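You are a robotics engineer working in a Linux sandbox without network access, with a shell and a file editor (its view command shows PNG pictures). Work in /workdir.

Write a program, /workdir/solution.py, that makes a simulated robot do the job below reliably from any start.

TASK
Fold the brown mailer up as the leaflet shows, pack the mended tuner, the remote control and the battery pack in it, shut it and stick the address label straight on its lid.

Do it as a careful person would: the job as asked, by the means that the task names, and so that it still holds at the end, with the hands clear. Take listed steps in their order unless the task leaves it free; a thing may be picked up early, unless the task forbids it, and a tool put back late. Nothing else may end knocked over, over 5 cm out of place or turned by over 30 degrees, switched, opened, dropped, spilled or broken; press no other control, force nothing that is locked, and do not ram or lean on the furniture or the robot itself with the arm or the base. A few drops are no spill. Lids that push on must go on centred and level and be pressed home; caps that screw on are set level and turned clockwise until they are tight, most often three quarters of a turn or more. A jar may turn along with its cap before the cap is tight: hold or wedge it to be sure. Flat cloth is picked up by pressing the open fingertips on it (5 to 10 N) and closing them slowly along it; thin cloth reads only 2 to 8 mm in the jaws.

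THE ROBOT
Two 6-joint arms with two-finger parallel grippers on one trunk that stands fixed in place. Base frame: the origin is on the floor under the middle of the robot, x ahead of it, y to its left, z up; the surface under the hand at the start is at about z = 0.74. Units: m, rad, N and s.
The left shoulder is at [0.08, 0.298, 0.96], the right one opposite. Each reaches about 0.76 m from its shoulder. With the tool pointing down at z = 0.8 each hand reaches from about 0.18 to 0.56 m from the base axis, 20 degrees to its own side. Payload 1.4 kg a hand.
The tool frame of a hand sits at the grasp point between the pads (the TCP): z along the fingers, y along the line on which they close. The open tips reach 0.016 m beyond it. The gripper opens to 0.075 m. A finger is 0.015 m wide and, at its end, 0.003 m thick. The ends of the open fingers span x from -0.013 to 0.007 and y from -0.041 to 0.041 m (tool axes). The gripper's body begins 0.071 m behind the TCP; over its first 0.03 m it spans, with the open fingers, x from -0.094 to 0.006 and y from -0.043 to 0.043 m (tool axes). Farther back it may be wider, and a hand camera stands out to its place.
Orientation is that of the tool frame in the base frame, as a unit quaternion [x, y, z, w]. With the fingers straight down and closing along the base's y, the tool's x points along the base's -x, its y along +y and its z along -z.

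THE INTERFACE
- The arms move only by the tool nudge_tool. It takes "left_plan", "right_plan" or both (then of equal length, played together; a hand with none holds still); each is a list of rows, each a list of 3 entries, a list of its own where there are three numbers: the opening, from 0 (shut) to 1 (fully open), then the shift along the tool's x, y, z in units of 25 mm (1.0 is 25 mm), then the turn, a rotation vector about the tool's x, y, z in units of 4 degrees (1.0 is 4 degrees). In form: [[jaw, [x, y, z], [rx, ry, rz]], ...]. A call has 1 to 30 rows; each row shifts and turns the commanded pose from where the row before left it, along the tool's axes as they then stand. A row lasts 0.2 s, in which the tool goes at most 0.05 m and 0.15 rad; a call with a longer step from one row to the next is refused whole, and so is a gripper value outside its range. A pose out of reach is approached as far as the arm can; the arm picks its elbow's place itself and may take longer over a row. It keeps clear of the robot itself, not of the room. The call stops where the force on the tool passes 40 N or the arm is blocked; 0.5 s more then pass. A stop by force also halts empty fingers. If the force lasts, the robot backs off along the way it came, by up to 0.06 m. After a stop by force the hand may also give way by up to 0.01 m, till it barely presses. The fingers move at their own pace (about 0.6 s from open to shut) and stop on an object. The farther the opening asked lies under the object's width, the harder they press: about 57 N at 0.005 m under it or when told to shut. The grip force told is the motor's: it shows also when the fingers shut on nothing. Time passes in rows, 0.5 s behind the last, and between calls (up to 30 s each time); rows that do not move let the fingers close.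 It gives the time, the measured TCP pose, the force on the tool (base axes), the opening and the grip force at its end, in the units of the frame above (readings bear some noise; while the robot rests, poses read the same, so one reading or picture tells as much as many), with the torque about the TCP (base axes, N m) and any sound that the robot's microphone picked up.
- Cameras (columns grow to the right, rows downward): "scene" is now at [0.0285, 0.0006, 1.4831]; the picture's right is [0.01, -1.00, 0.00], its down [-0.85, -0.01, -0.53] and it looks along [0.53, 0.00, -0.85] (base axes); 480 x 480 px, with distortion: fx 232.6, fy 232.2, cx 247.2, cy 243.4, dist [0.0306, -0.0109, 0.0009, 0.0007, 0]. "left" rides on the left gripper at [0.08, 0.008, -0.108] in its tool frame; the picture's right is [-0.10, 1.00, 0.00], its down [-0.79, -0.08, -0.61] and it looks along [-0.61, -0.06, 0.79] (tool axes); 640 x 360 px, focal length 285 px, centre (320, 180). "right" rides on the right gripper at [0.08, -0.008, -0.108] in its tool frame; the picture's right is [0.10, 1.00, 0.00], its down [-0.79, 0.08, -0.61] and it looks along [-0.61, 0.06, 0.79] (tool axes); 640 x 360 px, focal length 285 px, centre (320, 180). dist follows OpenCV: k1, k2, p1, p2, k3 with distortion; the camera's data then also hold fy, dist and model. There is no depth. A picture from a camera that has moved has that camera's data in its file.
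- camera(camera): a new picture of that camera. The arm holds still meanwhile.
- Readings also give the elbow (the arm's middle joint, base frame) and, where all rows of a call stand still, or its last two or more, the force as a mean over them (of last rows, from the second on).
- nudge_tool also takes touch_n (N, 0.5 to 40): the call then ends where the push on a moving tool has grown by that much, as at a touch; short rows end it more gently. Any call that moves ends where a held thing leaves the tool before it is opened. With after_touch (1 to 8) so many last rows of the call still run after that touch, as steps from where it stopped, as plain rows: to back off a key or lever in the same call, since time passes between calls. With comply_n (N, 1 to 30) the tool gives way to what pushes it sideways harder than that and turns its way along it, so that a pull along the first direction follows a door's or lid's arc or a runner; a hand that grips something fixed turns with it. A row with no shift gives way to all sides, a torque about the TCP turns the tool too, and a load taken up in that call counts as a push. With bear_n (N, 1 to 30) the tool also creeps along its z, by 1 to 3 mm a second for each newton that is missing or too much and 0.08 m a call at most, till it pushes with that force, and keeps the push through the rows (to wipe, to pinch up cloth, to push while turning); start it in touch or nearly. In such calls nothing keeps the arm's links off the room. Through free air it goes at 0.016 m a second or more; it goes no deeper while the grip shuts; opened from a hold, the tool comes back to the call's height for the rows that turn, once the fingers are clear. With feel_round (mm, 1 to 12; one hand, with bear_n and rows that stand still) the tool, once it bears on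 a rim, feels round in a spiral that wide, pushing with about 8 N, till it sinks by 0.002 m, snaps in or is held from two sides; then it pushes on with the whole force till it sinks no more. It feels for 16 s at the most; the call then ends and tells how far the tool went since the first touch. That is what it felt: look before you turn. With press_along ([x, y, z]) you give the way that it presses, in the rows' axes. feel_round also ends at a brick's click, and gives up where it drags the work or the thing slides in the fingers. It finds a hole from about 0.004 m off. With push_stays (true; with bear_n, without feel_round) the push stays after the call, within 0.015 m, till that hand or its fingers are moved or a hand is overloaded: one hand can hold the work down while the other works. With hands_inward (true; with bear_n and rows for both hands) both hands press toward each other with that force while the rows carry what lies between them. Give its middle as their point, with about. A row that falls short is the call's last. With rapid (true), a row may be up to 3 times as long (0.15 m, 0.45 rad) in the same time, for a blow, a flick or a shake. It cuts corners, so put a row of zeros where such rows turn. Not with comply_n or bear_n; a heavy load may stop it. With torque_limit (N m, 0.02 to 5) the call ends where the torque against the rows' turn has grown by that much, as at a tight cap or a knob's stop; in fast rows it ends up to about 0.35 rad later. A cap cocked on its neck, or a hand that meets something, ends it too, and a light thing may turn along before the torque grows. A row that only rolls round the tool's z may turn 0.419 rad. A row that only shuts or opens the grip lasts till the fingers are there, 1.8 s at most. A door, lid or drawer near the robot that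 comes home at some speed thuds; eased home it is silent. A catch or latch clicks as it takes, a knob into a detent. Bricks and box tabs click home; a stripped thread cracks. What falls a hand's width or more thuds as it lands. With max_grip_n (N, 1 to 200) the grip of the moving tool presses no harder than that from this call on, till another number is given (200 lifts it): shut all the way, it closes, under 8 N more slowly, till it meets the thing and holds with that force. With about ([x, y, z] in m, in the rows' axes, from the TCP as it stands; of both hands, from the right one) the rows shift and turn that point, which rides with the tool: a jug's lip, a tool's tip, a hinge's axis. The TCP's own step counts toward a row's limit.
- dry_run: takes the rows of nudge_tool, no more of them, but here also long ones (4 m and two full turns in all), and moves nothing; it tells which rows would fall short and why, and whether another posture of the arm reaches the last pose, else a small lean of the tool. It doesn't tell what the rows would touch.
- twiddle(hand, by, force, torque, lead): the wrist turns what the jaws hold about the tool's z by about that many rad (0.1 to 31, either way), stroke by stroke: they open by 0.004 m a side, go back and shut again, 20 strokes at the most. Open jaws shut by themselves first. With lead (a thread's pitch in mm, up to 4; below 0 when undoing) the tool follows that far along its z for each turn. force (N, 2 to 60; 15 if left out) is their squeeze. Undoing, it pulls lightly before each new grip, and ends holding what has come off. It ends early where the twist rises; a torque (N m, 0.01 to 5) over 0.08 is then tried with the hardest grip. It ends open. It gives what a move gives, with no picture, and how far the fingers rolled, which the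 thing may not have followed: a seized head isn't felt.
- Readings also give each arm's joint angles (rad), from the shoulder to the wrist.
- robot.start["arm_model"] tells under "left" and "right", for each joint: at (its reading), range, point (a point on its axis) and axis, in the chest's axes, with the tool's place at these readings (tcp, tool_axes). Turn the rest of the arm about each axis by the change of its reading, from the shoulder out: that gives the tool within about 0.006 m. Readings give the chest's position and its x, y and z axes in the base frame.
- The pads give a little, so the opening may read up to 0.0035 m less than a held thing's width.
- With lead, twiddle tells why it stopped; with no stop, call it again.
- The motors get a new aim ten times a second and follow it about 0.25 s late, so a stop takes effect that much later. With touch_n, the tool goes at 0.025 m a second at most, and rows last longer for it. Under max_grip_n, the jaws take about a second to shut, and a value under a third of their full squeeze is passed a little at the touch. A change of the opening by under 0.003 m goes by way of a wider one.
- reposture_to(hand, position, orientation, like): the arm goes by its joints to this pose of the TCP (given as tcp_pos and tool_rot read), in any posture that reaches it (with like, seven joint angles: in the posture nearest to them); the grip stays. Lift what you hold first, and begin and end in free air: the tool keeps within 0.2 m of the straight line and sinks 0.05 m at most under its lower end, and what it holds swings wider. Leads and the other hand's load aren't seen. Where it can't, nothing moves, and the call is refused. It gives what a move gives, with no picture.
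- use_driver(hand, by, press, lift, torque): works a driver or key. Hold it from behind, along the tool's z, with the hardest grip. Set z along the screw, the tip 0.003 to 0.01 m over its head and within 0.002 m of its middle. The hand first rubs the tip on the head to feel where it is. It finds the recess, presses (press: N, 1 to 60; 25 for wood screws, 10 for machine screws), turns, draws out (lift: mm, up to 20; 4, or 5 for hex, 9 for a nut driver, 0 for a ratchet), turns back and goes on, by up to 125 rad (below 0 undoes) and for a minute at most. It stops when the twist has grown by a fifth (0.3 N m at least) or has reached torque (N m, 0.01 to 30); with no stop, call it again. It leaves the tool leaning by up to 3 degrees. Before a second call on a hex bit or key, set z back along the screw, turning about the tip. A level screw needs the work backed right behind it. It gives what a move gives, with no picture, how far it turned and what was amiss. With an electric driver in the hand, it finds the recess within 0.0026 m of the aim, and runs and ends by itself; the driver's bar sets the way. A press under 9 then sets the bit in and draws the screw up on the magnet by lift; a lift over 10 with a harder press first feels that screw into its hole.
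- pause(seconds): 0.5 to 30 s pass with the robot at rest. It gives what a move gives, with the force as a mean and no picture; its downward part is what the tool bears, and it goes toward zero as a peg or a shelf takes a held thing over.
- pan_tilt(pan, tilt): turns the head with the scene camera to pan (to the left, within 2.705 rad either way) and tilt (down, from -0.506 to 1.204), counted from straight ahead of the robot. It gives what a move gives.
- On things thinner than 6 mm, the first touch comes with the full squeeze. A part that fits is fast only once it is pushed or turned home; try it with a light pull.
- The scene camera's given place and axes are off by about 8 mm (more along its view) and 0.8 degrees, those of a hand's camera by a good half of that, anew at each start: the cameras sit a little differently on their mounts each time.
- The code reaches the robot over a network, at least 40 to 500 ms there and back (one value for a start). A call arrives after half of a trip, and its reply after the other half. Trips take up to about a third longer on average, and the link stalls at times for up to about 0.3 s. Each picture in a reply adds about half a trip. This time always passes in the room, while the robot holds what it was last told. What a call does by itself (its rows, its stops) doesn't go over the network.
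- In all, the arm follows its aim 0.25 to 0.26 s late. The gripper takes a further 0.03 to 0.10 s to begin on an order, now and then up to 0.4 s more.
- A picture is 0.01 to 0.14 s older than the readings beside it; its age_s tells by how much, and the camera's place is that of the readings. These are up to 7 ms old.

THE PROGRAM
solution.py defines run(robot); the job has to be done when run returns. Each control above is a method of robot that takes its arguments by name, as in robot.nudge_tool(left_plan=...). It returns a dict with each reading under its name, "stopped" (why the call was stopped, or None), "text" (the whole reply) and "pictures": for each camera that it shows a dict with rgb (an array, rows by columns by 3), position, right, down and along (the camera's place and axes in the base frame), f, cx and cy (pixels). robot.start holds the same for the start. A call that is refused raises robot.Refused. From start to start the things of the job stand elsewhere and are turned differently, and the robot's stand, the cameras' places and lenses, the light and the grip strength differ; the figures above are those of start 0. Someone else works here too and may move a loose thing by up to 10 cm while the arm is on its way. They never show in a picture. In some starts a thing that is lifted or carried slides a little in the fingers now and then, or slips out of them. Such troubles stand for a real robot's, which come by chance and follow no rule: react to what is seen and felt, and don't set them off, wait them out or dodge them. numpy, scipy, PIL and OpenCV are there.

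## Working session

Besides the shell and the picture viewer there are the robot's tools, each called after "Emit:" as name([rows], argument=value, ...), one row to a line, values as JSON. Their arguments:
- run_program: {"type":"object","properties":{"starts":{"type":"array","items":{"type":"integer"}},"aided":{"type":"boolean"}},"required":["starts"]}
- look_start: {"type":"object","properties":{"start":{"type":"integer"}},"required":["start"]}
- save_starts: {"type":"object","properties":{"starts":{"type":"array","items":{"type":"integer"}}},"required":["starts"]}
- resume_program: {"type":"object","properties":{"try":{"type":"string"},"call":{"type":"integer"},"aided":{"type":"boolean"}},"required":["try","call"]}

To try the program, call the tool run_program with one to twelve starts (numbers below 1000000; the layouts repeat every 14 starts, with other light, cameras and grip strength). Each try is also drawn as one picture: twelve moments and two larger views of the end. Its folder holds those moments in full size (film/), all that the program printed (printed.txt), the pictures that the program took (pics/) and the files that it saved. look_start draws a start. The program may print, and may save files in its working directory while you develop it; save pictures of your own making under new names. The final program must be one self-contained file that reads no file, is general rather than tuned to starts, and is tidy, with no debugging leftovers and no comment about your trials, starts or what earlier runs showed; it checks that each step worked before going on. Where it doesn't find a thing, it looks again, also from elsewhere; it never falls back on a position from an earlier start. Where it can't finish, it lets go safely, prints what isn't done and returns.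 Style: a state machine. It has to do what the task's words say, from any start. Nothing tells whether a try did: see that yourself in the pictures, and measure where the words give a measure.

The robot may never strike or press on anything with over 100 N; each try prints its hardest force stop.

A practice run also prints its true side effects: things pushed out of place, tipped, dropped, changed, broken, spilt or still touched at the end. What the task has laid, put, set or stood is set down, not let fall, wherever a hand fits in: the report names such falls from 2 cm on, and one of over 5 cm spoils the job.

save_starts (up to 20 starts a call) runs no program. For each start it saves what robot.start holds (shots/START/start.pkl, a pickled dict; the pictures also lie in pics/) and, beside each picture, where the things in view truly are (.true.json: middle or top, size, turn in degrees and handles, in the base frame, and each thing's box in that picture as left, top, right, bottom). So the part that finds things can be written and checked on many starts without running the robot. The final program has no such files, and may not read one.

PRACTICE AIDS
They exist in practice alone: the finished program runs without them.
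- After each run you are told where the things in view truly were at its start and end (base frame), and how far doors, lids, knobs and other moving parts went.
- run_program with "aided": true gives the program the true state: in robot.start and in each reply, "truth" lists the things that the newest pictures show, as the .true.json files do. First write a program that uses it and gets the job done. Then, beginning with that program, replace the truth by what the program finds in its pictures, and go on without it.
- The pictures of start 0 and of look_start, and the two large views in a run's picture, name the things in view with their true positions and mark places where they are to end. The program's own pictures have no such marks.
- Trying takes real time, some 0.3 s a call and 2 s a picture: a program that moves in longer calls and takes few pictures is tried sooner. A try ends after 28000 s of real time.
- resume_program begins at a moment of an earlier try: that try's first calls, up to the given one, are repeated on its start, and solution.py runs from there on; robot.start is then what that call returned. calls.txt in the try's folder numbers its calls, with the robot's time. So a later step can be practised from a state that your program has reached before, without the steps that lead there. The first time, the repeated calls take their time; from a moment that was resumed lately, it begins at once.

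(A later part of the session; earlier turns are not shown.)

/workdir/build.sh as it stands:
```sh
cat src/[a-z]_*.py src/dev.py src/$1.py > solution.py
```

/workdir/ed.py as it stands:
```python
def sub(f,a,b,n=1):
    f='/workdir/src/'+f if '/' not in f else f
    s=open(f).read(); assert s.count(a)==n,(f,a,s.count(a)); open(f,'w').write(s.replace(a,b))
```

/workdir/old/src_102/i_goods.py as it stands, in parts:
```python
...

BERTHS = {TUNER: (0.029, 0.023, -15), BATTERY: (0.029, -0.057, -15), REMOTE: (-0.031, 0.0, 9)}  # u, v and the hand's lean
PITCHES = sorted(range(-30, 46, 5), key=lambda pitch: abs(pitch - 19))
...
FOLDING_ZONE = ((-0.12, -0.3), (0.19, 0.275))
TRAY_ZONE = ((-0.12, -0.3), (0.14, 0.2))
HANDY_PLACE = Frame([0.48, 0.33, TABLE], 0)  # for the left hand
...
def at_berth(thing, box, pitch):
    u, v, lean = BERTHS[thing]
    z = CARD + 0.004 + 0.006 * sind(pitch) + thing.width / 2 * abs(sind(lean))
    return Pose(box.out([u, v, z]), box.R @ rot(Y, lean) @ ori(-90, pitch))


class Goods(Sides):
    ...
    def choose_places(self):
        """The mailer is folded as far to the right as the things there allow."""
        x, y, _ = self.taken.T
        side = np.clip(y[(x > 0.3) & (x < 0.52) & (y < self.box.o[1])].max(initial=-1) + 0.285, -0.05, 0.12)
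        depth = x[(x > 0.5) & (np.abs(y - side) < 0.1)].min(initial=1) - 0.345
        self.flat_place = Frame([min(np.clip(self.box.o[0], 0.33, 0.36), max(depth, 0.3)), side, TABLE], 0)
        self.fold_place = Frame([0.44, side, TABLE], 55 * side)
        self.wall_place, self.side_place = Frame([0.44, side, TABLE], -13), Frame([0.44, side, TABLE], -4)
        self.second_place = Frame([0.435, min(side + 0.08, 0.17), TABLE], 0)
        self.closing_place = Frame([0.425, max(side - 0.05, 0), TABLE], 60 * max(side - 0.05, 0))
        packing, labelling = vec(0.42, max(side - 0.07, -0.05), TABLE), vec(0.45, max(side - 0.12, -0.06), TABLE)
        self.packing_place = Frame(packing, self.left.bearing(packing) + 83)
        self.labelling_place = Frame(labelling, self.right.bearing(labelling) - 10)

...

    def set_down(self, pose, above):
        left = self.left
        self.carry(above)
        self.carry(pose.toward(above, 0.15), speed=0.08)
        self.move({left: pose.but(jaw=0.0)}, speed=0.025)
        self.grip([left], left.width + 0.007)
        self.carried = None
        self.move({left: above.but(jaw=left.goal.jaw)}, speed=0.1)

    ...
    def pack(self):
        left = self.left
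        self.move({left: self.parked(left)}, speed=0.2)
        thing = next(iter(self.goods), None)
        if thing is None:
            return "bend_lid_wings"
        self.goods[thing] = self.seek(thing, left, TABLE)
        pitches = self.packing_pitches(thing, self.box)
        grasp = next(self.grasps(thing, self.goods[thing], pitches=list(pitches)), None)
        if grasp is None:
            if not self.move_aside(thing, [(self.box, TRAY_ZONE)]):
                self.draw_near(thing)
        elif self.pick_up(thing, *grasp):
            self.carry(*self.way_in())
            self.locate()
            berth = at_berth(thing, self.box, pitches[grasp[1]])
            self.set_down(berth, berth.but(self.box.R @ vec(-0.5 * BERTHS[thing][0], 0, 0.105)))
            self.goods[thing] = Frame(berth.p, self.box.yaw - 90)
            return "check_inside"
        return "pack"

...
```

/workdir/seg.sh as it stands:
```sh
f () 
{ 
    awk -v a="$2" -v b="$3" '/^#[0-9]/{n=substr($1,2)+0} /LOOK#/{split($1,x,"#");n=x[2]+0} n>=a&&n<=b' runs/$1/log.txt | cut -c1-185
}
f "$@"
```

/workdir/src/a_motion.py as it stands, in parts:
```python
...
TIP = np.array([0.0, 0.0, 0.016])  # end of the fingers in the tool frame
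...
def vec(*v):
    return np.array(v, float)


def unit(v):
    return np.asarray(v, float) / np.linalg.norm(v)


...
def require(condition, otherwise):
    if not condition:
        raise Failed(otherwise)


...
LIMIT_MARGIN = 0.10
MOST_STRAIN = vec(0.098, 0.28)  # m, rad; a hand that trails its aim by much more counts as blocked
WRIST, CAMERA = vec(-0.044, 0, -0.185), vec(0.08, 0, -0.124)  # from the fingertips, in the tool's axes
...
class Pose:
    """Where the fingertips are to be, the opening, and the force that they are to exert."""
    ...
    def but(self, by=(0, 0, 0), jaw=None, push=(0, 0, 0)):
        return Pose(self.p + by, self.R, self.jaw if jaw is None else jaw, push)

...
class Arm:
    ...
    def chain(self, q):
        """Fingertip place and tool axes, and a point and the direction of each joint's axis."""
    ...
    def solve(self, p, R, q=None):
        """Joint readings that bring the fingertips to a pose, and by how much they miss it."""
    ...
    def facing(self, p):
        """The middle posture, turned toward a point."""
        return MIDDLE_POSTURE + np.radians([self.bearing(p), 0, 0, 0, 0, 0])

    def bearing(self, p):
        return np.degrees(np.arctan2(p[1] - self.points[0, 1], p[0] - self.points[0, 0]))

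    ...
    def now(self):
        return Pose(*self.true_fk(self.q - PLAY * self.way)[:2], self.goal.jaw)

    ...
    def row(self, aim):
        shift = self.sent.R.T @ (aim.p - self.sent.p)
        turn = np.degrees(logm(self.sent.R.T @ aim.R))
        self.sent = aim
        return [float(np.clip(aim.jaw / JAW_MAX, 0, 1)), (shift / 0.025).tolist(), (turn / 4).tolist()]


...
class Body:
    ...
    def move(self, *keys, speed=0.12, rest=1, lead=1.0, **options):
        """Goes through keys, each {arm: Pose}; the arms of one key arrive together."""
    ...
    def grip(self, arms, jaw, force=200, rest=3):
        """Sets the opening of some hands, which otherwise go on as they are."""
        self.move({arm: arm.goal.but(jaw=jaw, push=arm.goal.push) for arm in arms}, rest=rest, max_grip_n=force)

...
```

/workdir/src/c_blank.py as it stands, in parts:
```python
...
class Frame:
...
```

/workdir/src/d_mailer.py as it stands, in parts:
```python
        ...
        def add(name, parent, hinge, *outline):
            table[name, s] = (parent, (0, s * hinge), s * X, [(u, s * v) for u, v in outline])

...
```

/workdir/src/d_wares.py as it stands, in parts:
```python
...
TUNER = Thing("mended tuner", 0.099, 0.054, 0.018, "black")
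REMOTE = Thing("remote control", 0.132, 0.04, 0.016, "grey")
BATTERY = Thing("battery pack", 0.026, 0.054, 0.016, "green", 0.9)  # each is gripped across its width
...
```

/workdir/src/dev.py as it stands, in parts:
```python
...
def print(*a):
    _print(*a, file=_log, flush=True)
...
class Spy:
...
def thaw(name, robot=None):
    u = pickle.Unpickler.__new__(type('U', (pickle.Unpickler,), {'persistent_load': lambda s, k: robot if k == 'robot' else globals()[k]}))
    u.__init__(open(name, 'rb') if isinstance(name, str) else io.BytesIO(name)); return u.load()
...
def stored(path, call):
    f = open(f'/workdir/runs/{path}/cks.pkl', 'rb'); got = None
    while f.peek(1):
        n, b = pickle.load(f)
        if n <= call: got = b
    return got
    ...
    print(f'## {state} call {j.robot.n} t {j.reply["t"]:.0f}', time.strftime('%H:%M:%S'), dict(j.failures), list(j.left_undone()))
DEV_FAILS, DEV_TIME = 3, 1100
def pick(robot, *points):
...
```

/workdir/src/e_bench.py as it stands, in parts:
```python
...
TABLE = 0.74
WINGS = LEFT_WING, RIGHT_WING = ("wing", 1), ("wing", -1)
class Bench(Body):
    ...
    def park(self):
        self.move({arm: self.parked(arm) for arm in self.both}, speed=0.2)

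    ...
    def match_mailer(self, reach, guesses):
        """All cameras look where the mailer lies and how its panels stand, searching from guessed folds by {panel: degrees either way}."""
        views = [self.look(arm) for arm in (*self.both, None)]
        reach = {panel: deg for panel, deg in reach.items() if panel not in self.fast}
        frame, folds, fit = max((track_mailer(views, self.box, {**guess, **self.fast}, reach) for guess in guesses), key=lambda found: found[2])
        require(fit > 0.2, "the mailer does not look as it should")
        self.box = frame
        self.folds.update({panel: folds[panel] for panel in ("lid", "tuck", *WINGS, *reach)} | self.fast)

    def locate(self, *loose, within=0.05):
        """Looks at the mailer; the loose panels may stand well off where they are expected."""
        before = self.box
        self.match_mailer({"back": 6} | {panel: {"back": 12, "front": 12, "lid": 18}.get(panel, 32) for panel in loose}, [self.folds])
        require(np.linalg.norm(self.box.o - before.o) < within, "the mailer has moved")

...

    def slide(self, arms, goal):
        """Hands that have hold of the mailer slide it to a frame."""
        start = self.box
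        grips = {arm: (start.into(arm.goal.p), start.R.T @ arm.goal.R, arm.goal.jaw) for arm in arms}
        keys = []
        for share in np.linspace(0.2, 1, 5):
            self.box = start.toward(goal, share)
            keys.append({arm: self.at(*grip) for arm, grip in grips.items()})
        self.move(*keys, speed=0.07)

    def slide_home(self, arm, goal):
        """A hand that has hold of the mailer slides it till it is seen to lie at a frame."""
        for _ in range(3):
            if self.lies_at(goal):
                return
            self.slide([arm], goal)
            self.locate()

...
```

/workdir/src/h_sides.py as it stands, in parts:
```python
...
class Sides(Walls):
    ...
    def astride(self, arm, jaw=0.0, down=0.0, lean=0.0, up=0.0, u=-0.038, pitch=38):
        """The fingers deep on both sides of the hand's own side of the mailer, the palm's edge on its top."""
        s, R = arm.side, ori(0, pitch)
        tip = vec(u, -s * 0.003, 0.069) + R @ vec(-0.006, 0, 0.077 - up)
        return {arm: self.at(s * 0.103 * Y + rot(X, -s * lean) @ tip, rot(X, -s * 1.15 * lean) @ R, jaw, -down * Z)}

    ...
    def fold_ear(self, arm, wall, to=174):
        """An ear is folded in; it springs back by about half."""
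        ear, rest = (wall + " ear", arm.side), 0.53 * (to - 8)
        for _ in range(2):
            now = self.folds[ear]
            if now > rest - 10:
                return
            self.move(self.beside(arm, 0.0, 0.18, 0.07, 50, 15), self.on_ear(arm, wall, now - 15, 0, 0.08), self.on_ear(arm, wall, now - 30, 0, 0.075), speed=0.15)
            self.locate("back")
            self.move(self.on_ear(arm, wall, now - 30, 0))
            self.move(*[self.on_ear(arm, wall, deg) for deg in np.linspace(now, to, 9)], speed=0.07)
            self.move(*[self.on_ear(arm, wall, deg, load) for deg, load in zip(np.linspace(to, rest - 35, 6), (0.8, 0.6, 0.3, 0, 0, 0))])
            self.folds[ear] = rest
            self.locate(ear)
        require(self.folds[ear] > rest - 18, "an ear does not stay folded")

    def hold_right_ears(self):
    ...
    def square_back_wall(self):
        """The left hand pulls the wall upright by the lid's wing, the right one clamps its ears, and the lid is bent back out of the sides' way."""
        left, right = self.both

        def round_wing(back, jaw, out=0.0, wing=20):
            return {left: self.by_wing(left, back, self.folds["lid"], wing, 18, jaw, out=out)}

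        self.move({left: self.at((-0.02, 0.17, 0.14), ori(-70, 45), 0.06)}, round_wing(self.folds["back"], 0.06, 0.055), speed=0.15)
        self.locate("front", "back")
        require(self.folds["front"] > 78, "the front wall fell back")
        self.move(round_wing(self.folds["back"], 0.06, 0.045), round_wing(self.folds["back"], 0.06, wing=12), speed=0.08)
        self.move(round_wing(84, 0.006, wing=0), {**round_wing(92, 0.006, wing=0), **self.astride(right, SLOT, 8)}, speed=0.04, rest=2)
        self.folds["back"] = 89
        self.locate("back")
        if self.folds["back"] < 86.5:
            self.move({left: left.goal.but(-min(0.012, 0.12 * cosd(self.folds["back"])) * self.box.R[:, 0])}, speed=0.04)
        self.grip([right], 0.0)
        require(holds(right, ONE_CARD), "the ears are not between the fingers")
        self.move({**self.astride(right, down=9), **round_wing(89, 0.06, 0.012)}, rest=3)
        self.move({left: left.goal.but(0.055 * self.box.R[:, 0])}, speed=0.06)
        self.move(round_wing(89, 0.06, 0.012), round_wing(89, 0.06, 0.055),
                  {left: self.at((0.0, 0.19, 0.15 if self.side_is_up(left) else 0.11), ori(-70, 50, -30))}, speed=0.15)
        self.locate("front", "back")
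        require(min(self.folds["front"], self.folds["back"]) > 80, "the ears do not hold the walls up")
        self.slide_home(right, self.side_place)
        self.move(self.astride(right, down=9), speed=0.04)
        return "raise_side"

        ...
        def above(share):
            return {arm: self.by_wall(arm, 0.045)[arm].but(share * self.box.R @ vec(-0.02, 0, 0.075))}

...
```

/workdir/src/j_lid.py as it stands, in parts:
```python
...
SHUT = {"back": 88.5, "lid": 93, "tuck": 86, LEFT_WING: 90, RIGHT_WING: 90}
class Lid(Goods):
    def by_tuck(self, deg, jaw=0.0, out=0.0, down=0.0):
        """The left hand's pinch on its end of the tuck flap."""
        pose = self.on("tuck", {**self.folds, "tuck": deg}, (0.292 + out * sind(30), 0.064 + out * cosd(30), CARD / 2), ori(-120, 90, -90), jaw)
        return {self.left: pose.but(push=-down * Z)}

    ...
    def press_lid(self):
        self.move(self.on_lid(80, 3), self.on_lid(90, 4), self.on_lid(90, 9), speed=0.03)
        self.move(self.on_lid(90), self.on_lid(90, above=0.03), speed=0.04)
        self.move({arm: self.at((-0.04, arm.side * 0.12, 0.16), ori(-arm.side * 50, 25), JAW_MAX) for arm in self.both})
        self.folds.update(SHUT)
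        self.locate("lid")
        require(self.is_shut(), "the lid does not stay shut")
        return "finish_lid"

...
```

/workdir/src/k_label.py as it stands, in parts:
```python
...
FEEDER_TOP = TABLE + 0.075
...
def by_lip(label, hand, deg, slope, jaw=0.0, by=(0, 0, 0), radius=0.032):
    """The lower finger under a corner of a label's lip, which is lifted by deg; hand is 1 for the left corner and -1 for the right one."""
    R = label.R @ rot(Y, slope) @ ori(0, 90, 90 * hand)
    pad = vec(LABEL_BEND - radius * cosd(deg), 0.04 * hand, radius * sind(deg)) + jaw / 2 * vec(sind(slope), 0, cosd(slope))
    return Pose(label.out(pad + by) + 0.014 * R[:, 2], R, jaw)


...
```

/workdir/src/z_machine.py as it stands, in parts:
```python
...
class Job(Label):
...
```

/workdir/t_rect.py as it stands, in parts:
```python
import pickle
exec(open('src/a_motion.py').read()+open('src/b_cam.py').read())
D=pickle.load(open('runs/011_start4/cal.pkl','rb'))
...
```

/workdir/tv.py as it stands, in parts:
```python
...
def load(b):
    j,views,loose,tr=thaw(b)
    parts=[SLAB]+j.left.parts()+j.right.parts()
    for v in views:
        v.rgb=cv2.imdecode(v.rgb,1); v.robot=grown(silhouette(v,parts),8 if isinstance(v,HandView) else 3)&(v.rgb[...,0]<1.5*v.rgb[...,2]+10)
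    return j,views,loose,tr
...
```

```bash
cd /workdir; python3 - <<'E'
from ed import sub
sub('i_goods.py',"self.fold_place = Frame([0.44, side, TABLE], 55 * side)","self.fold_place = Frame([0.448, side, TABLE], 25 * side - 1)")
sub('e_bench.py','''    def slide(self, arms, goal):''','''    def slide(self, arms, goal, down=0.0):''')
sub('e_bench.py',"start.R.T @ arm.goal.R, arm.goal.jaw) for arm in arms}","start.R.T @ arm.goal.R, arm.goal.jaw, -down * Z) for arm in arms}")
sub('h_sides.py','''        self.locate("front", "back")
        require(min(self.folds["front"], self.folds["back"]) > 80, "the ears do not hold the walls up")
        self.slide_home(right, self.side_place)
        self.move(self.astride(right, down=9), speed=0.04)
''','''        self.locate("back")
        if self.box.o[0] - 0.0035 * self.box.yaw < 0.412:  # the left arm would be cramped
            self.slide([right], self.side_place, 3)
            self.locate()
        self.move(self.astride(right, down=9), speed=0.04)
        self.match_mailer({"front": 45, "back": 12}, [self.folds])
        require(min(self.folds["front"], self.folds["back"]) > 80, "the ears do not hold the walls up")
''')
sub('j_lid.py','''        self.folds.update(SHUT)
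        self.locate("lid")
''','''        self.match_mailer({"back": 6, "lid": 18}, [self.folds | SHUT, self.folds | SHUT | {"lid": 60, "tuck": 58}])
''')
sub('e_bench.py','''for panel in ("lid", "tuck", *WINGS, *reach)}''','''for panel in ("lid", *WINGS, *reach)}''')
sub('j_lid.py','''{**self.folds, "tuck": deg}, (0.292''','''{**self.folds, "tuck": max(deg, 0)}, (0.292''')
sub('i_goods.py',"BERTHS = {TUNER: (0.029, 0.023, -15), BATTERY: (0.029, -0.057, -15), REMOTE: (-0.031, 0.0, 9)}  # u, v and the hand's lean",
 "Berth = namedtuple(\"Berth\", \"u v lean nudge\")  # where a thing is let down, the hand's lean, and how far it is then slid along u\nBERTHS = {TUNER: Berth(0.029, 0.025, -15, 0), BATTERY: Berth(0.029, -0.06, -15, 0), REMOTE: Berth(-0.031, 0, 9, 0.008)}")
sub('i_goods.py',"    u, v, lean = BERTHS[thing]","    u, v, lean, _ = BERTHS[thing]")
sub('i_goods.py','''    def set_down(self, pose, above):''','''    def set_down(self, pose, above, nudge=(0, 0, 0)):''')
sub('i_goods.py','''        self.move({left: pose.but(jaw=0.0)}, speed=0.025)
        self.grip([left], left.width + 0.007)''','''        self.move({left: pose.but(jaw=0.0)}, {left: pose.but(nudge, 0.0)}, speed=0.025)
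        self.grip([left], left.width + 0.007)''')
sub('i_goods.py',"self.move({left: above.but(jaw=left.goal.jaw)}, speed=0.1)","self.move({left: above.but(nudge, left.goal.jaw)}, speed=0.1)")
sub('i_goods.py','''            berth = at_berth(thing, self.box, pitches[grasp[1]])
            self.set_down(berth, berth.but(self.box.R @ vec(-0.5 * BERTHS[thing][0], 0, 0.105)))
            self.goods[thing] = Frame(berth.p, self.box.yaw - 90)''','''            berth, pose, along = BERTHS[thing], at_berth(thing, self.box, pitches[grasp[1]]), self.box.R[:, 0]
            self.set_down(pose, pose.but(0.105 * Z - 0.5 * berth.u * along), berth.nudge * along)
            self.goods[thing] = Frame(pose.p, self.box.yaw - 90)''')
sub('i_goods.py',"TRAY_ZONE = ((-0.12, -0.3), (0.14, 0.2))","TRAY_ZONE = ((-0.12, -0.3), (0.22, 0.2))")
sub('a_motion.py',"MOST_STRAIN = vec(0.098, 0.28)","MOST_STRAIN = vec(0.093, 0.27)")
sub('dev.py',"DEV_FAILS, DEV_TIME = 3, 1100","DEV_FAILS, DEV_TIME = 4, 1500")
E
grep -B3 -A3 "blocked" runs/102_start48/log.txt | cut -c1-250 | head -20;  grep -B4 -A2 "blocked" runs/102_start51/log.txt | cut -c1-250 | head -20
cat > src/exp72.py <<'E'
def run(robot):
    j=Job(Spy(robot));R=j.right
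    Body.move=_move
    j.park()
    for x,y,yaw in ((.253,-.364,-23),(.265,-.473,0),(.30,-.36,-12),(.32,-.22,-22),(.25,-.3,0),(.235,-.4,10)):
        F=Frame([x,y,FEEDER_TOP],yaw); h=1 if R.bearing(F.o)<F.yaw else -1
        for hand in (h,-h):
            s=''
            for slope in (70,76,82,88):
                s+=f' |{slope}: '
                for P in (by_lip(F,hand,10,slope,0.07,(-0.015,0,0.04)),by_lip(F,hand,10,slope,0.07,(-0.015,0,0.002)),by_lip(F,hand,slope,slope)):
                    keep=R.sent
                    up=by_lip(F,hand,10,slope,0.07,(0.06,0,0.05))
                    rows=[R.row(Pose(Q.p-Q.R@TIP,Q.R,Q.jaw)) for Q in (up,P)];R.sent=keep
                    t=robot.dry_run(right_plan=rows)['text']
                    m=re.search(r"row 2[^;]*?(body|reach|limit|range)[^;]*; short by ([\d.]+) m",t)
                    s+=(m[1][0]+m[2] if m else 'ok' if 'short' not in t or 'no row' in t.lower() else '?')+'/%d '%(R.solve(P.p,P.R,R.facing(P.p))[1]*1e3)
                    if x==.253 and hand==h and slope in(70,88): print('   ',t[:300])
            print(x,y,yaw,hand,s)
E
bash build.sh exp72
```

```text
   LOOK#101 bend_wing+5 q0.36 0.4s mv(-0,3,-0) err(1,4,-0.9) lw=2/0
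#102 hold_down+1: (332,98)y2  | re(-3,-3,-8)F(0,1,2)
#103 hold_down+2: (333,99)y2  | re(0,1,4)F(0,-1,5)
   !! stopped in row 7 (right hand): the arm was blocked (hand on something outside); the commanded pose is now the measured one
#106 hold_down+3: (333,99)y2  | re(0,0,0)F(1,0,2)
bend_wing: the arms were stopped in row 7 (right hand): the arm was blocked (hand on something outside); the commanded pose is now the measured one
## FAILED bend_wing
## release call 110 t 200 12:24:52
#113 release+12: (333,99)y2  | le(0,0,0)F(-1,1,0)
#616 lay_label+23: (455,-7)y20  | re(1,1,-2)F(-1,1,-2)w12.2
#617 lay_label+24: (455,-7)y20  | re(-1,-1,-4)F(3,0,-2)w12.2
#618 lay_label+25: (455,-7)y20  | re(-1,0,-1)F(0,0,-3)w12.2
#619 let_up+1: (455,-7)y20  | le(3,-2,-1)F(0,0,-2)
   !! the right forearm leant on something, up to 12 N | stopped in row 2 (right hand): the arm was blocked; the commanded pose is now the measured one
#623 lay_label+27: (455,-7)y20  | re(0,0,0)F(0,0,0)
lay_label: the arms were stopped in row 2 (right hand): the arm was blocked; the commanded pose is now the measured one
## FAILED lay_label
## release call 627 t 1049 12:48:27
```

Emit:
run_program(starts=[13], aided=true)

```text
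start 13: the program ran to its end; ended at 16 s after 145 calls; force stops 0; side effects: none; picture: runs/103_start13/film.png
truly, at the start (base frame, m): brown mailer middle [0.338, 0.011, 0.741], turned -94.0 degrees; mended tuner middle [0.51, 0.327, 0.749], turned 35.0 degrees; brown mailer inside top [0.342, 0.011, 0.743], turned -94.0 degrees; remote control middle [0.3, 0.352, 0.748], turned -86.0 degrees; battery pack middle [0.236, 0.275, 0.748], turned -97.0 degrees; address label middle [0.253, -0.364, 0.815], turned -113.0 degrees; brown mailer left inner wall middle [0.354, 0.229, 0.742], turned to 0.0 degrees (shut 90.0, open 0.0); brown mailer left wall top middle [0.351, 0.19, 0.742], turned to 0.0 degrees (shut 90.0, open 0.0); brown mailer left outer wall middle [0.348, 0.15, 0.741], turned to 0.0 degrees (shut 90.0, open 0.0); brown mailer left front ear middle [0.249, 0.147, 0.741], turned to 0.0 degrees (shut 90.0, open 0.0); brown mailer left back ear middle [0.447, 0.132, 0.741], turned to 0.0 degrees (shut 90.0, open 0.0); brown mailer front wall middle [0.238, 0.018, 0.741], turned to 0.0 degrees (shut 90.0, open 0.0); brown mailer right front ear middle [0.23, -0.11, 0.741], turned to 0.0 degrees (shut 90.0, open 0.0); brown mailer right outer wall middle [0.328, -0.129, 0.741], turned to 0.0 degrees (shut 90.0, open 0.0); brown mailer right wall top middle [0.325, -0.169, 0.742], turned to 0.0 degrees (shut 90.0, open 0.0); brown mailer back wall middle [0.439, 0.003, 0.741], turned to -0.0 degrees (shut 90.0, open 0.0)
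truly, at the end (base frame, m): brown mailer middle [0.338, 0.011, 0.741], turned -94.0 degrees; mended tuner middle [0.51, 0.327, 0.749], turned 35.0 degrees; brown mailer inside top [0.342, 0.011, 0.743], turned -94.0 degrees; remote control middle [0.3, 0.352, 0.748], turned -86.0 degrees; battery pack middle [0.236, 0.275, 0.748], turned -97.0 degrees; address label middle [0.253, -0.364, 0.815], turned -113.0 degrees; label feeder middle [0.283, -0.377, 0.777], turned -113.0 degrees; folded grey t-shirt middle [0.409, 0.561, 0.769], turned -89.0 degrees; folded grey t-shirt middle [0.426, 0.566, 0.749], turned -91.0 degrees; brown mailer left inner wall middle [0.354, 0.229, 0.742], turned to 0.0 degrees (shut 90.0, open 0.0); brown mailer right inner wall middle [0.322, -0.208, 0.742], turned to 0.0 degrees (shut 90.0, open 0.0); green t-shirt middle [0.578, -0.406, 0.763], its own corners (two of the hem, then the upper outer ends) [[0.646, -0.347, 0.746], [0.562, -0.427, 0.742], [0.535, -0.241, 0.741], [0.7, -0.314, 0.742]], the middle of its top edge [0.594, -0.271, 0.748], 21% lying open; brown mailer left wall top middle [0.351, 0.19, 0.742], turned to 0.0 degrees (shut 90.0, open 0.0); brown mailer right wall top middle [0.325, -0.169, 0.742], turned to 0.0 degrees (shut 90.0, open 0.0); brown mailer left front ear middle [0.249, 0.147, 0.741], turned to 0.0 degrees (shut 90.0, open 0.0); brown mailer left outer wall middle [0.348, 0.15, 0.741], turned to 0.0 degrees (shut 90.0, open 0.0)
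truly, parts that move: brown mailer left inner wall turns from 90 (shut) to 0 (open) degrees: 0 at the start, 0 to 0 on the way, 0 at the end; brown mailer left wall top turns from 90 (shut) to 0 (open) degrees: 0 at the start, 0 to 0 on the way, 0 at the end; brown mailer left outer wall turns from 90 (shut) to 0 (open) degrees: 0 at the start, 0 to 0 on the way, 0 at the end; brown mailer left front ear turns from 90 (shut) to 0 (open) degrees: 0 at the start, 0 to 0 on the way, 0 at the end; brown mailer left back ear turns from 90 (shut) to 0 (open) degrees: 0 at the start, 0 to 0 on the way, 0 at the end; brown mailer front wall turns from 90 (shut) to 0 (open) degrees: 0 at the start, 0 to 0 on the way, 0 at the end; brown mailer right front ear turns from 90 (shut) to 0 (open) degrees: 0 at the start, 0 to 0 on the way, 0 at the end; brown mailer right outer wall turns from 90 (shut) to 0 (open) degrees: 0 at the start, 0 to 0 on the way, 0 at the end
```

```bash
cd /workdir; cut -c1-330 runs/103_*/log.txt
```

```text
    every row is in reach
    right hand would fall short: row 2 (row 2: the arm would meet the robot's body; short by 0.018 m and 0.0 rad; no clear posture reaches the last pose from here; it does with the tool turned by [-0.175, 0.471, -0.122] rad about the base axes)
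    right hand would fall short: row 2 (row 2: the arm would meet the robot's body; short by 0.009 m and 0.0 rad; no clear posture reaches the last pose from here; it does with the tool turned by [-0.087, 0.244, -0.07] rad about the base axes)
    every row is in reach
    right hand would fall short: row 2 (row 2: the arm would meet the robot's body; short by 0.005 m and 0.0 rad; no clear posture reaches the last pose from here; it does with the tool turned by [-0.105, 0.244, 0.0] rad about the base axes)
    every row is in reach
0.253 -0.364 -23 -1  |70: ok/0 b0.018/0 b0.009/0  |76: ok/0 b0.014/0 ok/0  |82: ok/0 b0.01/0 ok/0  |88: ok/0 b0.005/0 ok/0 
0.253 -0.364 -23 1  |70: ok/0 b0.008/0 ok/0  |76: ok/0 b0.004/0 ok/0  |82: ok/0 ok/0 ok/0  |88: ok/0 ok/0 ok/0 
0.265 -0.473 0 1  |70: ok/0 ok/0 ok/0  |76: ok/0 ok/0 ok/0  |82: ok/0 ok/0 ok/0  |88: ok/0 ok/0 ok/0 
0.265 -0.473 0 -1  |70: ?/36 ?/36 ?/35  |76: ?/33 ?/33 ?/32  |82: ?/31 ?/31 ?/29  |88: ?/28 ?/28 ?/26 
0.3 -0.36 -12 1  |70: ok/0 ok/0 ok/0  |76: ok/0 ok/0 ok/0  |82: ok/0 ok/0 ok/0  |88: ok/0 ok/0 ok/0 
0.3 -0.36 -12 -1  |70: ok/0 ok/0 ok/0  |76: ok/0 ok/0 ok/0  |82: ok/0 ok/0 ok/0  |88: ok/0 ok/0 ok/0 
0.32 -0.22 -22 -1  |70: ok/0 ok/0 ok/0  |76: ok/0 ok/0 ok/0  |82: ok/0 ok/0 ok/0  |88: ok/0 ok/0 ok/0 
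0.32 -0.22 -22 1  |70: ?/34 ?/34 ?/33  |76: ?/32 ?/32 ?/31  |82: ?/29 ?/29 ?/28  |88: ?/26 ?/26 ?/25 
0.25 -0.3 0 -1  |70: ok/0 b0.011/0 ok/0  |76: ok/0 b0.007/0 ok/0  |82: ok/0 ok/0 ok/0  |88: ok/0 ok/0 ok/0 
0.25 -0.3 0 1  |70: ok/0 b0.012/0 ok/0  |76: ok/0 b0.007/0 ok/0  |82: ok/0 ok/0 ok/0  |88: ok/0 ok/0 ok/0 
0.235 -0.4 10 1  |70: b0.006/0 b0.028/0 b0.019/0  |76: b0.006/0 b0.025/0 b0.012/0  |82: b0.006/0 b0.023/0 b0.006/0  |88: b0.007/0 b0.018/0 ok/0 
0.235 -0.4 10 -1  |70: ?/34 ?/34 ?/34  |76: ?/31 ?/31 ?/30  |82: ?/28 ?/28 ?/27  |88: ?/25 ?/25 ?/23 
```

```bash
cd /workdir; bash build.sh exp60; cat > /tmp/q.py <<'E'
import sys; sys.path.insert(0,'/workdir')
from lib import *
for c in (617,618,619,620,621,622,623):
    j=thaw(stored('102_start51',c))[0]
    print(c,np.degrees(j.right.q).round(),j.right.now.p.round(3),j.reply['right_elbow'],np.degrees(j.left.q).round(),j.left.now.p.round(3),(j.right.now.p+j.right.now.R@WRIST).round(3),(j.left.now.p+j.left.now.R@WRIST).round(3),j.label_corner)
E
python3 /tmp/q.py; grep -h "leant" runs/10[12]_*/log.txt | cut -c1-150
```

```text
617 [ 43.  14. 133. -11. 107. -72.] [ 0.429 -0.087  0.851] [0.122, -0.2409, 1.216] [ 34.  41.  91.  12.  75. -16.] [ 0.484 -0.028  0.821] [ 0.293 -0.088  0.984] [0.436 0.044 0.991] -1
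618 [ 42.   9. 120.  17. 103. -71.] [ 0.424 -0.089  0.899] [0.106, -0.2591, 1.221] [ 34.  41.  91.  12.  75. -16.] [ 0.484 -0.028  0.821] [ 0.309 -0.082  1.051] [0.436 0.044 0.991] -1
619 [ 42.   9. 120.  17. 103. -71.] [ 0.424 -0.089  0.899] [0.106, -0.2591, 1.221] [ 34.  38.  88.  17.  76. -16.] [ 0.486 -0.026  0.847] [ 0.309 -0.082  1.051] [0.438 0.044 1.017] -1
620 [-41.   6. 101.  71.  90. -20.] [ 0.256 -0.484  0.948] [0.096, -0.3321, 1.222] [ 34.  38.  88.  17.  76. -16.] [ 0.486 -0.026  0.848] [ 0.295 -0.496  1.134] [0.438 0.044 1.018] -1
621 [-44.   9.  98.  73.  90. -19.] [ 0.249 -0.497  0.948] [0.1029, -0.3421, 1.2209] [ 34.  38.  88.  17.  76. -16.] [ 0.485 -0.027  0.848] [ 0.291 -0.516  1.133] [0.438 0.043 1.018] -1
622 [-44.   9.  98.  73.  90. -19.] [ 0.249 -0.497  0.948] [0.1029, -0.3421, 1.2209] [ 34.  38.  88.  17.  76. -16.] [ 0.485 -0.027  0.848] [ 0.291 -0.516  1.133] [0.438 0.043 1.018] -1
623 [-44.   9.  98.  73.  90. -19.] [ 0.249 -0.497  0.948] [0.1029, -0.3421, 1.2209] [ 34.  38.  88.  17.  76. -16.] [ 0.485 -0.027  0.848] [ 0.291 -0.516  1.133] [0.438 0.043 1.018] -1
   !! the right forearm leant on something, up to 9 N
   !! the right forearm leant on something, up to 4 N
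   !! the right forearm leant on something, up to 5 N
   !! the right forearm leant on something, up to 4 N
   !! the right forearm leant on something, up to 4 N
   !! the right forearm leant on something, up to 4 N
   !! the right forearm leant on something, up to 4 N
   !! the right forearm leant on something, up to 5 N
   !! the right forearm leant on something, up to 4 N
   !! the right forearm leant on something, up to 5 N
   !! the right forearm leant on something, up to 6 N
   !! the right forearm leant on something, up to 5 N
   !! the right forearm leant on something, up to 6 N
   !! the right forearm leant on something, up to 6 N
   !! the right forearm leant on something, up to 6 N
   !! the right forearm leant on something, up to 5 N
   !! the right forearm leant on something, up to 4 N
   !! the right forearm leant on something, up to 4 N
   !! the right forearm leant on something, up to 4 N
   !! the right forearm leant on something, up to 5 N
   !! the right forearm leant on something, up to 4 N
   !! the right forearm leant on something, up to 4 N
   !! the right forearm leant on something, up to 4 N
   !! the right forearm leant on something, up to 5 N
   !! the right forearm leant on something, up to 5 N
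   !! the right forearm leant on something, up to 4 N
   !! the right forearm leant on something, up to 5 N
   !! the right forearm leant on something, up to 5 N
   !! the right forearm leant on something, up to 5 N
   !! the right forearm leant on something, up to 5 N
   !! the right forearm leant on something, up to 6 N
   !! the right forearm leant on something, up to 5 N
   !! the right forearm leant on something, up to 5 N
   !! the right forearm leant on something, up to 6 N
   !! the right forearm leant on something, up to 5 N
   !! the right forearm leant on something, up to 5 N
   !! the right forearm leant on something, up to 5 N
   !! the right forearm leant on something, up to 5 N
   !! the right forearm leant on something, up to 5 N
   !! the right forearm leant on something, up to 6 N
   !! the right forearm leant on something, up to 5 N
   !! the right forearm leant on something, up to 6 N
   !! the right forearm leant on something, up to 5 N
   !! the right forearm leant on something, up to 5 N
   !! the right forearm leant on something, up to 5 N
   !! the right forearm leant on something, up to 6 N
   !! the right forearm leant on something, up to 6 N
   !! the right forearm leant on something, up to 5 N
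   !! the right forearm leant on something, up to 6 N
   !! the right forearm leant on something, up to 6 N
   !! the right forearm leant on something, up to 5 N
   !! the right forearm leant on something, up to 6 N
   !! the right forearm leant on something, up to 5 N
   !! the right forearm leant on something, up to 6 N
   !! the right forearm leant on something, up to 6 N
   !! the right forearm leant on something, up to 6 N
   !! the right forearm leant on something, up to 5 N
   !! the right forearm leant on something, up to 5 N
   !! the right forearm leant on something, up to 5 N
   !! the right forearm leant on something, up to 5 N
   !! the right forearm leant on something, up to 5 N
   !! the right forearm leant on something, up to 5 N
   !! the right forearm leant on something, up to 6 N
   !! the right forearm leant on something, up to 6 N
   !! the right forearm leant on something, up to 5 N
   !! the right forearm leant on something, up to 5 N
   !! the right forearm leant on something, up to 6 N
   !! the right forearm leant on something, up to 6 N
   !! the right forearm leant on something, up to 4 N
   !! the right forearm leant on something, up to 5 N
   !! the right forearm leant on something, up to 12 N | stopped in row 2 (right hand): the arm was blocked; the commanded pose is now the measured on
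   !! the right forearm leant on something, up to 4 N
   !! the right forearm leant on something, up to 5 N
   !! the right forearm leant on something, up to 5 N
   !! the right forearm leant on something, up to 6 N
   !! the right forearm leant on something, up to 4 N
   !! the right forearm leant on something, up to 5 N
   !! the right forearm leant on something, up to 6 N
   !! the right forearm leant on something, up to 5 N
   !! the right forearm leant on something, up to 5 N
   !! the right forearm leant on something, up to 6 N
   !! the right forearm leant on something, up to 5 N
   !! the right forearm leant on something, up to 6 N
   !! the right forearm leant on something, up to 6 N
   !! the right forearm leant on something, up to 5 N
   !! the right forearm leant on something, up to 6 N
   !! the right forearm leant on something, up to 6 N
   !! the right forearm leant on something, up to 6 N
   !! the right forearm leant on something, up to 6 N
   !! the right forearm leant on something, up to 6 N
   !! the right forearm leant on something, up to 5 N
   !! the right forearm leant on something, up to 6 N
   !! the right forearm leant on something, up to 7 N
   !! the right forearm leant on something, up to 5 N
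   !! the right forearm leant on something, up to 5 N
   !! the right forearm leant on something, up to 6 N
   !! the right forearm leant on something, up to 6 N
   !! the right forearm leant on something, up to 7 N
   !! the left forearm leant on something, up to 5 N
   !! the left forearm leant on something, up to 5 N
   !! the left forearm leant on something, up to 4 N
   !! the left forearm leant on something, up to 5 N
```

```bash
cd /workdir; cat > lean.sh <<'E'
for r in runs/$1_*; do awk -v s=${r##*start} '/leant/{match($0,/the [a-z]+ [a-z ]+ leant on something, up to [0-9]+/); m=substr($0,RSTART+4,RLENGTH-4); sub(/ leant on something, up to/,"",m); w=1} /^#[0-9]/&&w{print s,$2,m; w=0}' $r/log.txt; done | awk '{k=$1" "$2" "$3" "$4; n[k]++; if($NF>mx[k])mx[k]=$NF} END{for(k in n)print k,n[k],mx[k]"N"}' | sort | tr '\n' ';'; echo
E
bash lean.sh 101; bash lean.sh 102
```

```text
51 bend_lid_wings+11: right forearm 1 4N;51 carry+1: right forearm 15 6N;51 check_inside+16: right forearm 3 6N;51 drag+12: right forearm 1 5N;51 find_inside+3: right forearm 3 6N;51 label_on_lid+3: right forearm 2 6N;51 lay_label+27: right forearm 1 12N;51 measure_arms+7: right forearm 2 9N;51 pack+2: right forearm 3 6N;51 park+1: right forearm 2 7N;51 pick_up+3: right forearm 4 6N;51 pick_up+7: right forearm 4 6N;51 pick_up+8: right forearm 4 6N;51 pick_up+9: right forearm 4 6N;51 press_label+5: right forearm 8 7N;51 press_label+6: right forearm 7 6N;51 press_label+7: right forearm 8 6N;51 seek+8: right forearm 1 5N;51 set_down+4: right forearm 4 6N;51 set_down+5: right forearm 4 6N;51 set_down+7: right forearm 4 6N;55 carry+1: left forearm 1 5N;55 set_down+4: left forearm 1 5N;55 set_down+5: left forearm 1 4N;55 set_down+7: left forearm 1 5N;
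```

```bash
cd /workdir; cat > /tmp/q.py <<'E'
import sys,glob; sys.path.insert(0,'/workdir')
from lib import *
rows=[]
for d in sorted(glob.glob('/workdir/runs/102_*')):
    f=open(d+'/cks.pkl','rb'); js=[]
    while f.peek(1):
        n,b=pickle.load(f); j=thaw(b)[0]; js.append((n,j.reply['text'],[a.q for a in j.both]))
    for n,t,qs in js:
        for a,q in zip(j.both,qs):
            p,R,pts,ax=a.chain(q+a.offset); cam=p+R@CAMERA; w=p+R@WRIST
            el,fo=[pt+ax[3]*(ax[3]@(w-pt)) for pt in pts[2:4]]
            e=unit(fo-el); s=np.clip((cam-el)@e,0,np.linalg.norm(fo-el)); dist=np.linalg.norm(cam-el-s*e)
            rows.append((d[-2:],n,a.hand,a.hand+' forearm leant' in t,np.degrees(q+a.offset).round(),round(dist*1000),cam.round(3)))
seen=set()
for r in sorted(rows,key=lambda r:-r[4][3]):
    k=(r[0],r[2],r[3],tuple((r[4][3:]//6).astype(int)))
    if k in seen: continue
    seen.add(k)
    if r[3] or r[4][3]>76: print(*r)
E
python3 /tmp/q.py | head -50
```

```text
43 25 right False [46. 54. 60. 86. 85. 24.] 121 [ 0.249 -0.021  0.988]
43 566 left False [ 5. 48. 62. 86. 90.  1.] 110 [0.371 0.272 1.015]
43 639 left False [  4.  48.  53.  85.  45. -83.] 203 [0.494 0.313 0.947]
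43 654 left False [  5.  48.  42.  85.  30. -74.] 199 [0.505 0.273 0.99 ]
46 503 right False [  4.  47.  55.  85.  44. -85.] 204 [ 0.492 -0.311  0.948]
46 504 left False [  5.  48.  52.  85.  45. -83.] 203 [0.499 0.305 0.954]
49 5 left False [55. 52. 64. 85. 85. 28.] 127 [ 0.197 -0.004  0.99 ]
49 541 right False [  -4.   56.   60.   85.   18. -107.] 209 [ 0.508 -0.308  0.847]
52 24 right False [46. 55. 57. 85. 86. 23.] 123 [ 0.256 -0.017  0.983]
52 168 left False [  -3.   58.   56.   85.   31. -100.] 210 [0.504 0.334 0.849]
52 513 right False [  5.  51.  46.  85.  44. -77.] 199 [ 0.503 -0.301  0.953]
44 30 right False [ 33.  71.  36.  84.  89. -67.] 169 [ 0.498 -0.147  0.914]
44 512 right False [ 10.  59.  43.  84.  44. -73.] 197 [ 0.504 -0.263  0.913]
45 526 right False [  -4.   56.   61.   84.   17. -107.] 209 [ 0.507 -0.308  0.843]
46 518 left False [  5.  49.  41.  84.  30. -74.] 200 [0.511 0.267 0.985]
50 541 right False [  4.  50.  51.  84.  43. -91.] 207 [ 0.521 -0.307  0.941]
52 519 left False [  8.  58.  45.  84.  43. -76.] 200 [0.504 0.28  0.905]
52 528 left False [  4.  47.  43.  84.  30. -78.] 203 [0.516 0.279 0.989]
52 538 left False [  -4.   58.   58.   84.   18. -106.] 209 [0.512 0.315 0.843]
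43 639 right False [  5.  50.  50.  83.  45. -86.] 205 [ 0.516 -0.307  0.947]
44 135 left False [  8.  66.  38.  83.  29. -88.] 209 [0.538 0.239 0.856]
44 507 right False [  5.  52.  46.  83.  44. -78.] 201 [ 0.509 -0.307  0.949]
45 527 right False [  -4.   56.   61.   83.   18. -107.] 209 [ 0.509 -0.308  0.843]
47 37 right False [42. 73. 24. 83. 90. 47.] 152 [0.323 0.064 0.933]
48 185 left False [  -8.   55.   61.   83.   32. -102.] 210 [0.495 0.377 0.854]
48 253 left False [-16.  67.  38.  83.  28. -56.] 183 [0.466 0.409 0.875]
50 542 left False [  4.  48.  51.  83.  45. -77.] 201 [0.497 0.311 0.956]
50 556 left False [  4.  50.  38.  83.  30. -73.] 200 [0.52  0.277 0.992]
52 512 left False [  3.  51.  49.  83.  44. -78.] 201 [0.502 0.316 0.943]
52 527 left False [  4.  47.  43.  83.  30. -78.] 204 [0.517 0.279 0.989]
55 145 left False [ -2.  58.  55.  83.  31. -98.] 210 [0.509 0.326 0.851]
55 487 left False [ 41.  69.  23.  83.  78. -18.] 127 [0.383 0.049 0.958]
55 513 right False [  4.  49.  51.  83.  45. -81.] 203 [ 0.504 -0.312  0.954]
55 527 left False [  5.  48.  41.  83.  31. -78.] 204 [0.523 0.274 0.991]
43 5 left False [43. 50. 67. 82. 87. 25.] 130 [0.255 0.04  0.987]
44 6 left False [43. 60. 47. 82. 89. 26.] 133 [0.294 0.007 0.965]
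44 459 left False [45. 61. 37. 82. 90. -8.] 121 [0.342 0.047 0.979]
44 507 left False [  4.  51.  46.  82.  44. -75.] 200 [0.509 0.31  0.951]
44 533 right False [  -3.   55.   63.   82.   17. -106.] 209 [ 0.505 -0.304  0.845]
45 515 left False [  4.  48.  41.  82.  29. -71.] 200 [0.513 0.272 0.99 ]
46 592 right False [-19.  30.  88.  82.  90.  -1.] 119 [ 0.28  -0.378  1.044]
49 52 left False [ 3. 65. 48. 82. 90.  1.] 120 [0.415 0.281 0.933]
49 56 left False [ 3. 65. 47. 82. 89.  1.] 119 [0.415 0.281 0.939]
49 529 right False [  -5.   53.   66.   82.   18. -107.] 209 [ 0.494 -0.32   0.845]
49 615 right False [-32.  30.  88.  82.  90.  -1.] 119 [ 0.257 -0.428  1.043]
51 127 left False [ -10.   47.   76.   82.   34. -109.] 208 [0.453 0.384 0.856]
53 569 left False [  5.  47.  42.  82.  30. -76.] 204 [0.52  0.268 0.994]
55 444 left False [ 7. 62. 37. 82. 90.  0.] 119 [0.435 0.256 0.977]
44 11 left False [ 38.  70.  34.  81.  89. -67.] 171 [0.491 0.105 0.921]
44 521 left False [  4.  48.  42.  81.  30. -75.] 204 [0.522 0.275 0.993]Exception ignored on flushing sys.stdout:
BrokenPipeError: [Errno 32] Broken pipe
```

```bash
cd /workdir; sed -i 's/^for r in sorted(rows.*/for r in sorted(rows,key=lambda r:r[5]):/; s/if r\[3\] or r\[4\]\[3\]>76/if r[3] or r[5]<118/' /tmp/q.py; python3 /tmp/q.py | head -24
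```

```text
43 566 left False [ 5. 48. 62. 86. 90.  1.] 110 [0.371 0.272 1.015]
51 59 right True [-44.   9.  98.  75.  90. -19.] 140 [ 0.168 -0.462  1.08 ]
51 62 right True [ 43.  33. 100.  23.  83. -16.] 183 [ 0.317 -0.095  0.883]
51 463 right True [ 15.  33.  90.  25.  70. -27.] 187 [ 0.446 -0.235  0.916]
55 430 left True [ 21.  50.  73.  54. 110.  92.] 196 [0.47  0.039 0.876]
55 431 left True [ 21.  51.  73.  52. 110.  92.] 196 [0.475 0.04  0.873]
55 433 left True [ 22.  49.  70.  62. 110.  93.] 196 [0.456 0.037 0.894]
```

```bash
cd /workdir; ls runs/102_start51/film | head -20; bash seg.sh 102_start55 424 436
```

```text
00_0s.png
01_142s.png
02_362s.png
03_523s.png
04_640s.png
05_773s.png
06_914s.png
07_970s.png
08_1075s.png
09_1106s.png
10_1139s.png
11_1211s.png
#425 pick_up+7: (420,-22)y41  | le(-2,1,-2)F(-1,0,2)
#426 pick_up+8: (420,-22)y41  | le(-5,5,-3)F(-1,-1,1)
#427 pick_up+9: (420,-22)y41  | le(2,-5,2)F(-2,0,-2)
#428 carry+1: (420,-22)y41  | le(-1,1,1)F(-2,1,-2)
#429 carry+1: (440,-36)y30 t1 Lid=-13 | le(0,2,-1)F(-2,8,0)
   !! the left forearm leant on something, up to 5 N
#430 carry+1: (440,-36)y30 Lid=-25 T=13 lw=-4 | le(13,-13,33)F(0,4,12)
   !! the left forearm leant on something, up to 5 N
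#431 set_down+4: (440,-36)y29 Lid=-27 T=16 lw=-7 | le(18,-16,38)F(2,4,14)
   !! the left forearm leant on something, up to 4 N
#432 set_down+5: (440,-36)y29  | le(18,-16,37)F(1,5,14)
   !! the left forearm leant on something, up to 5 N
#433 set_down+7: (440,-36)y29 Lid=-15 T=5 lw=3 | le(-2,1,-2)F(0,1,-2)
## pack call 433 t 786 12:41:31
#434 pack+2: (440,-36)y29  | le(-1,0,-1)F(-4,0,-2)
   FIND batter scene m0.56 [ 546. -221.] -55.0 err(18,-372,-35.0) z0.748 t0
```

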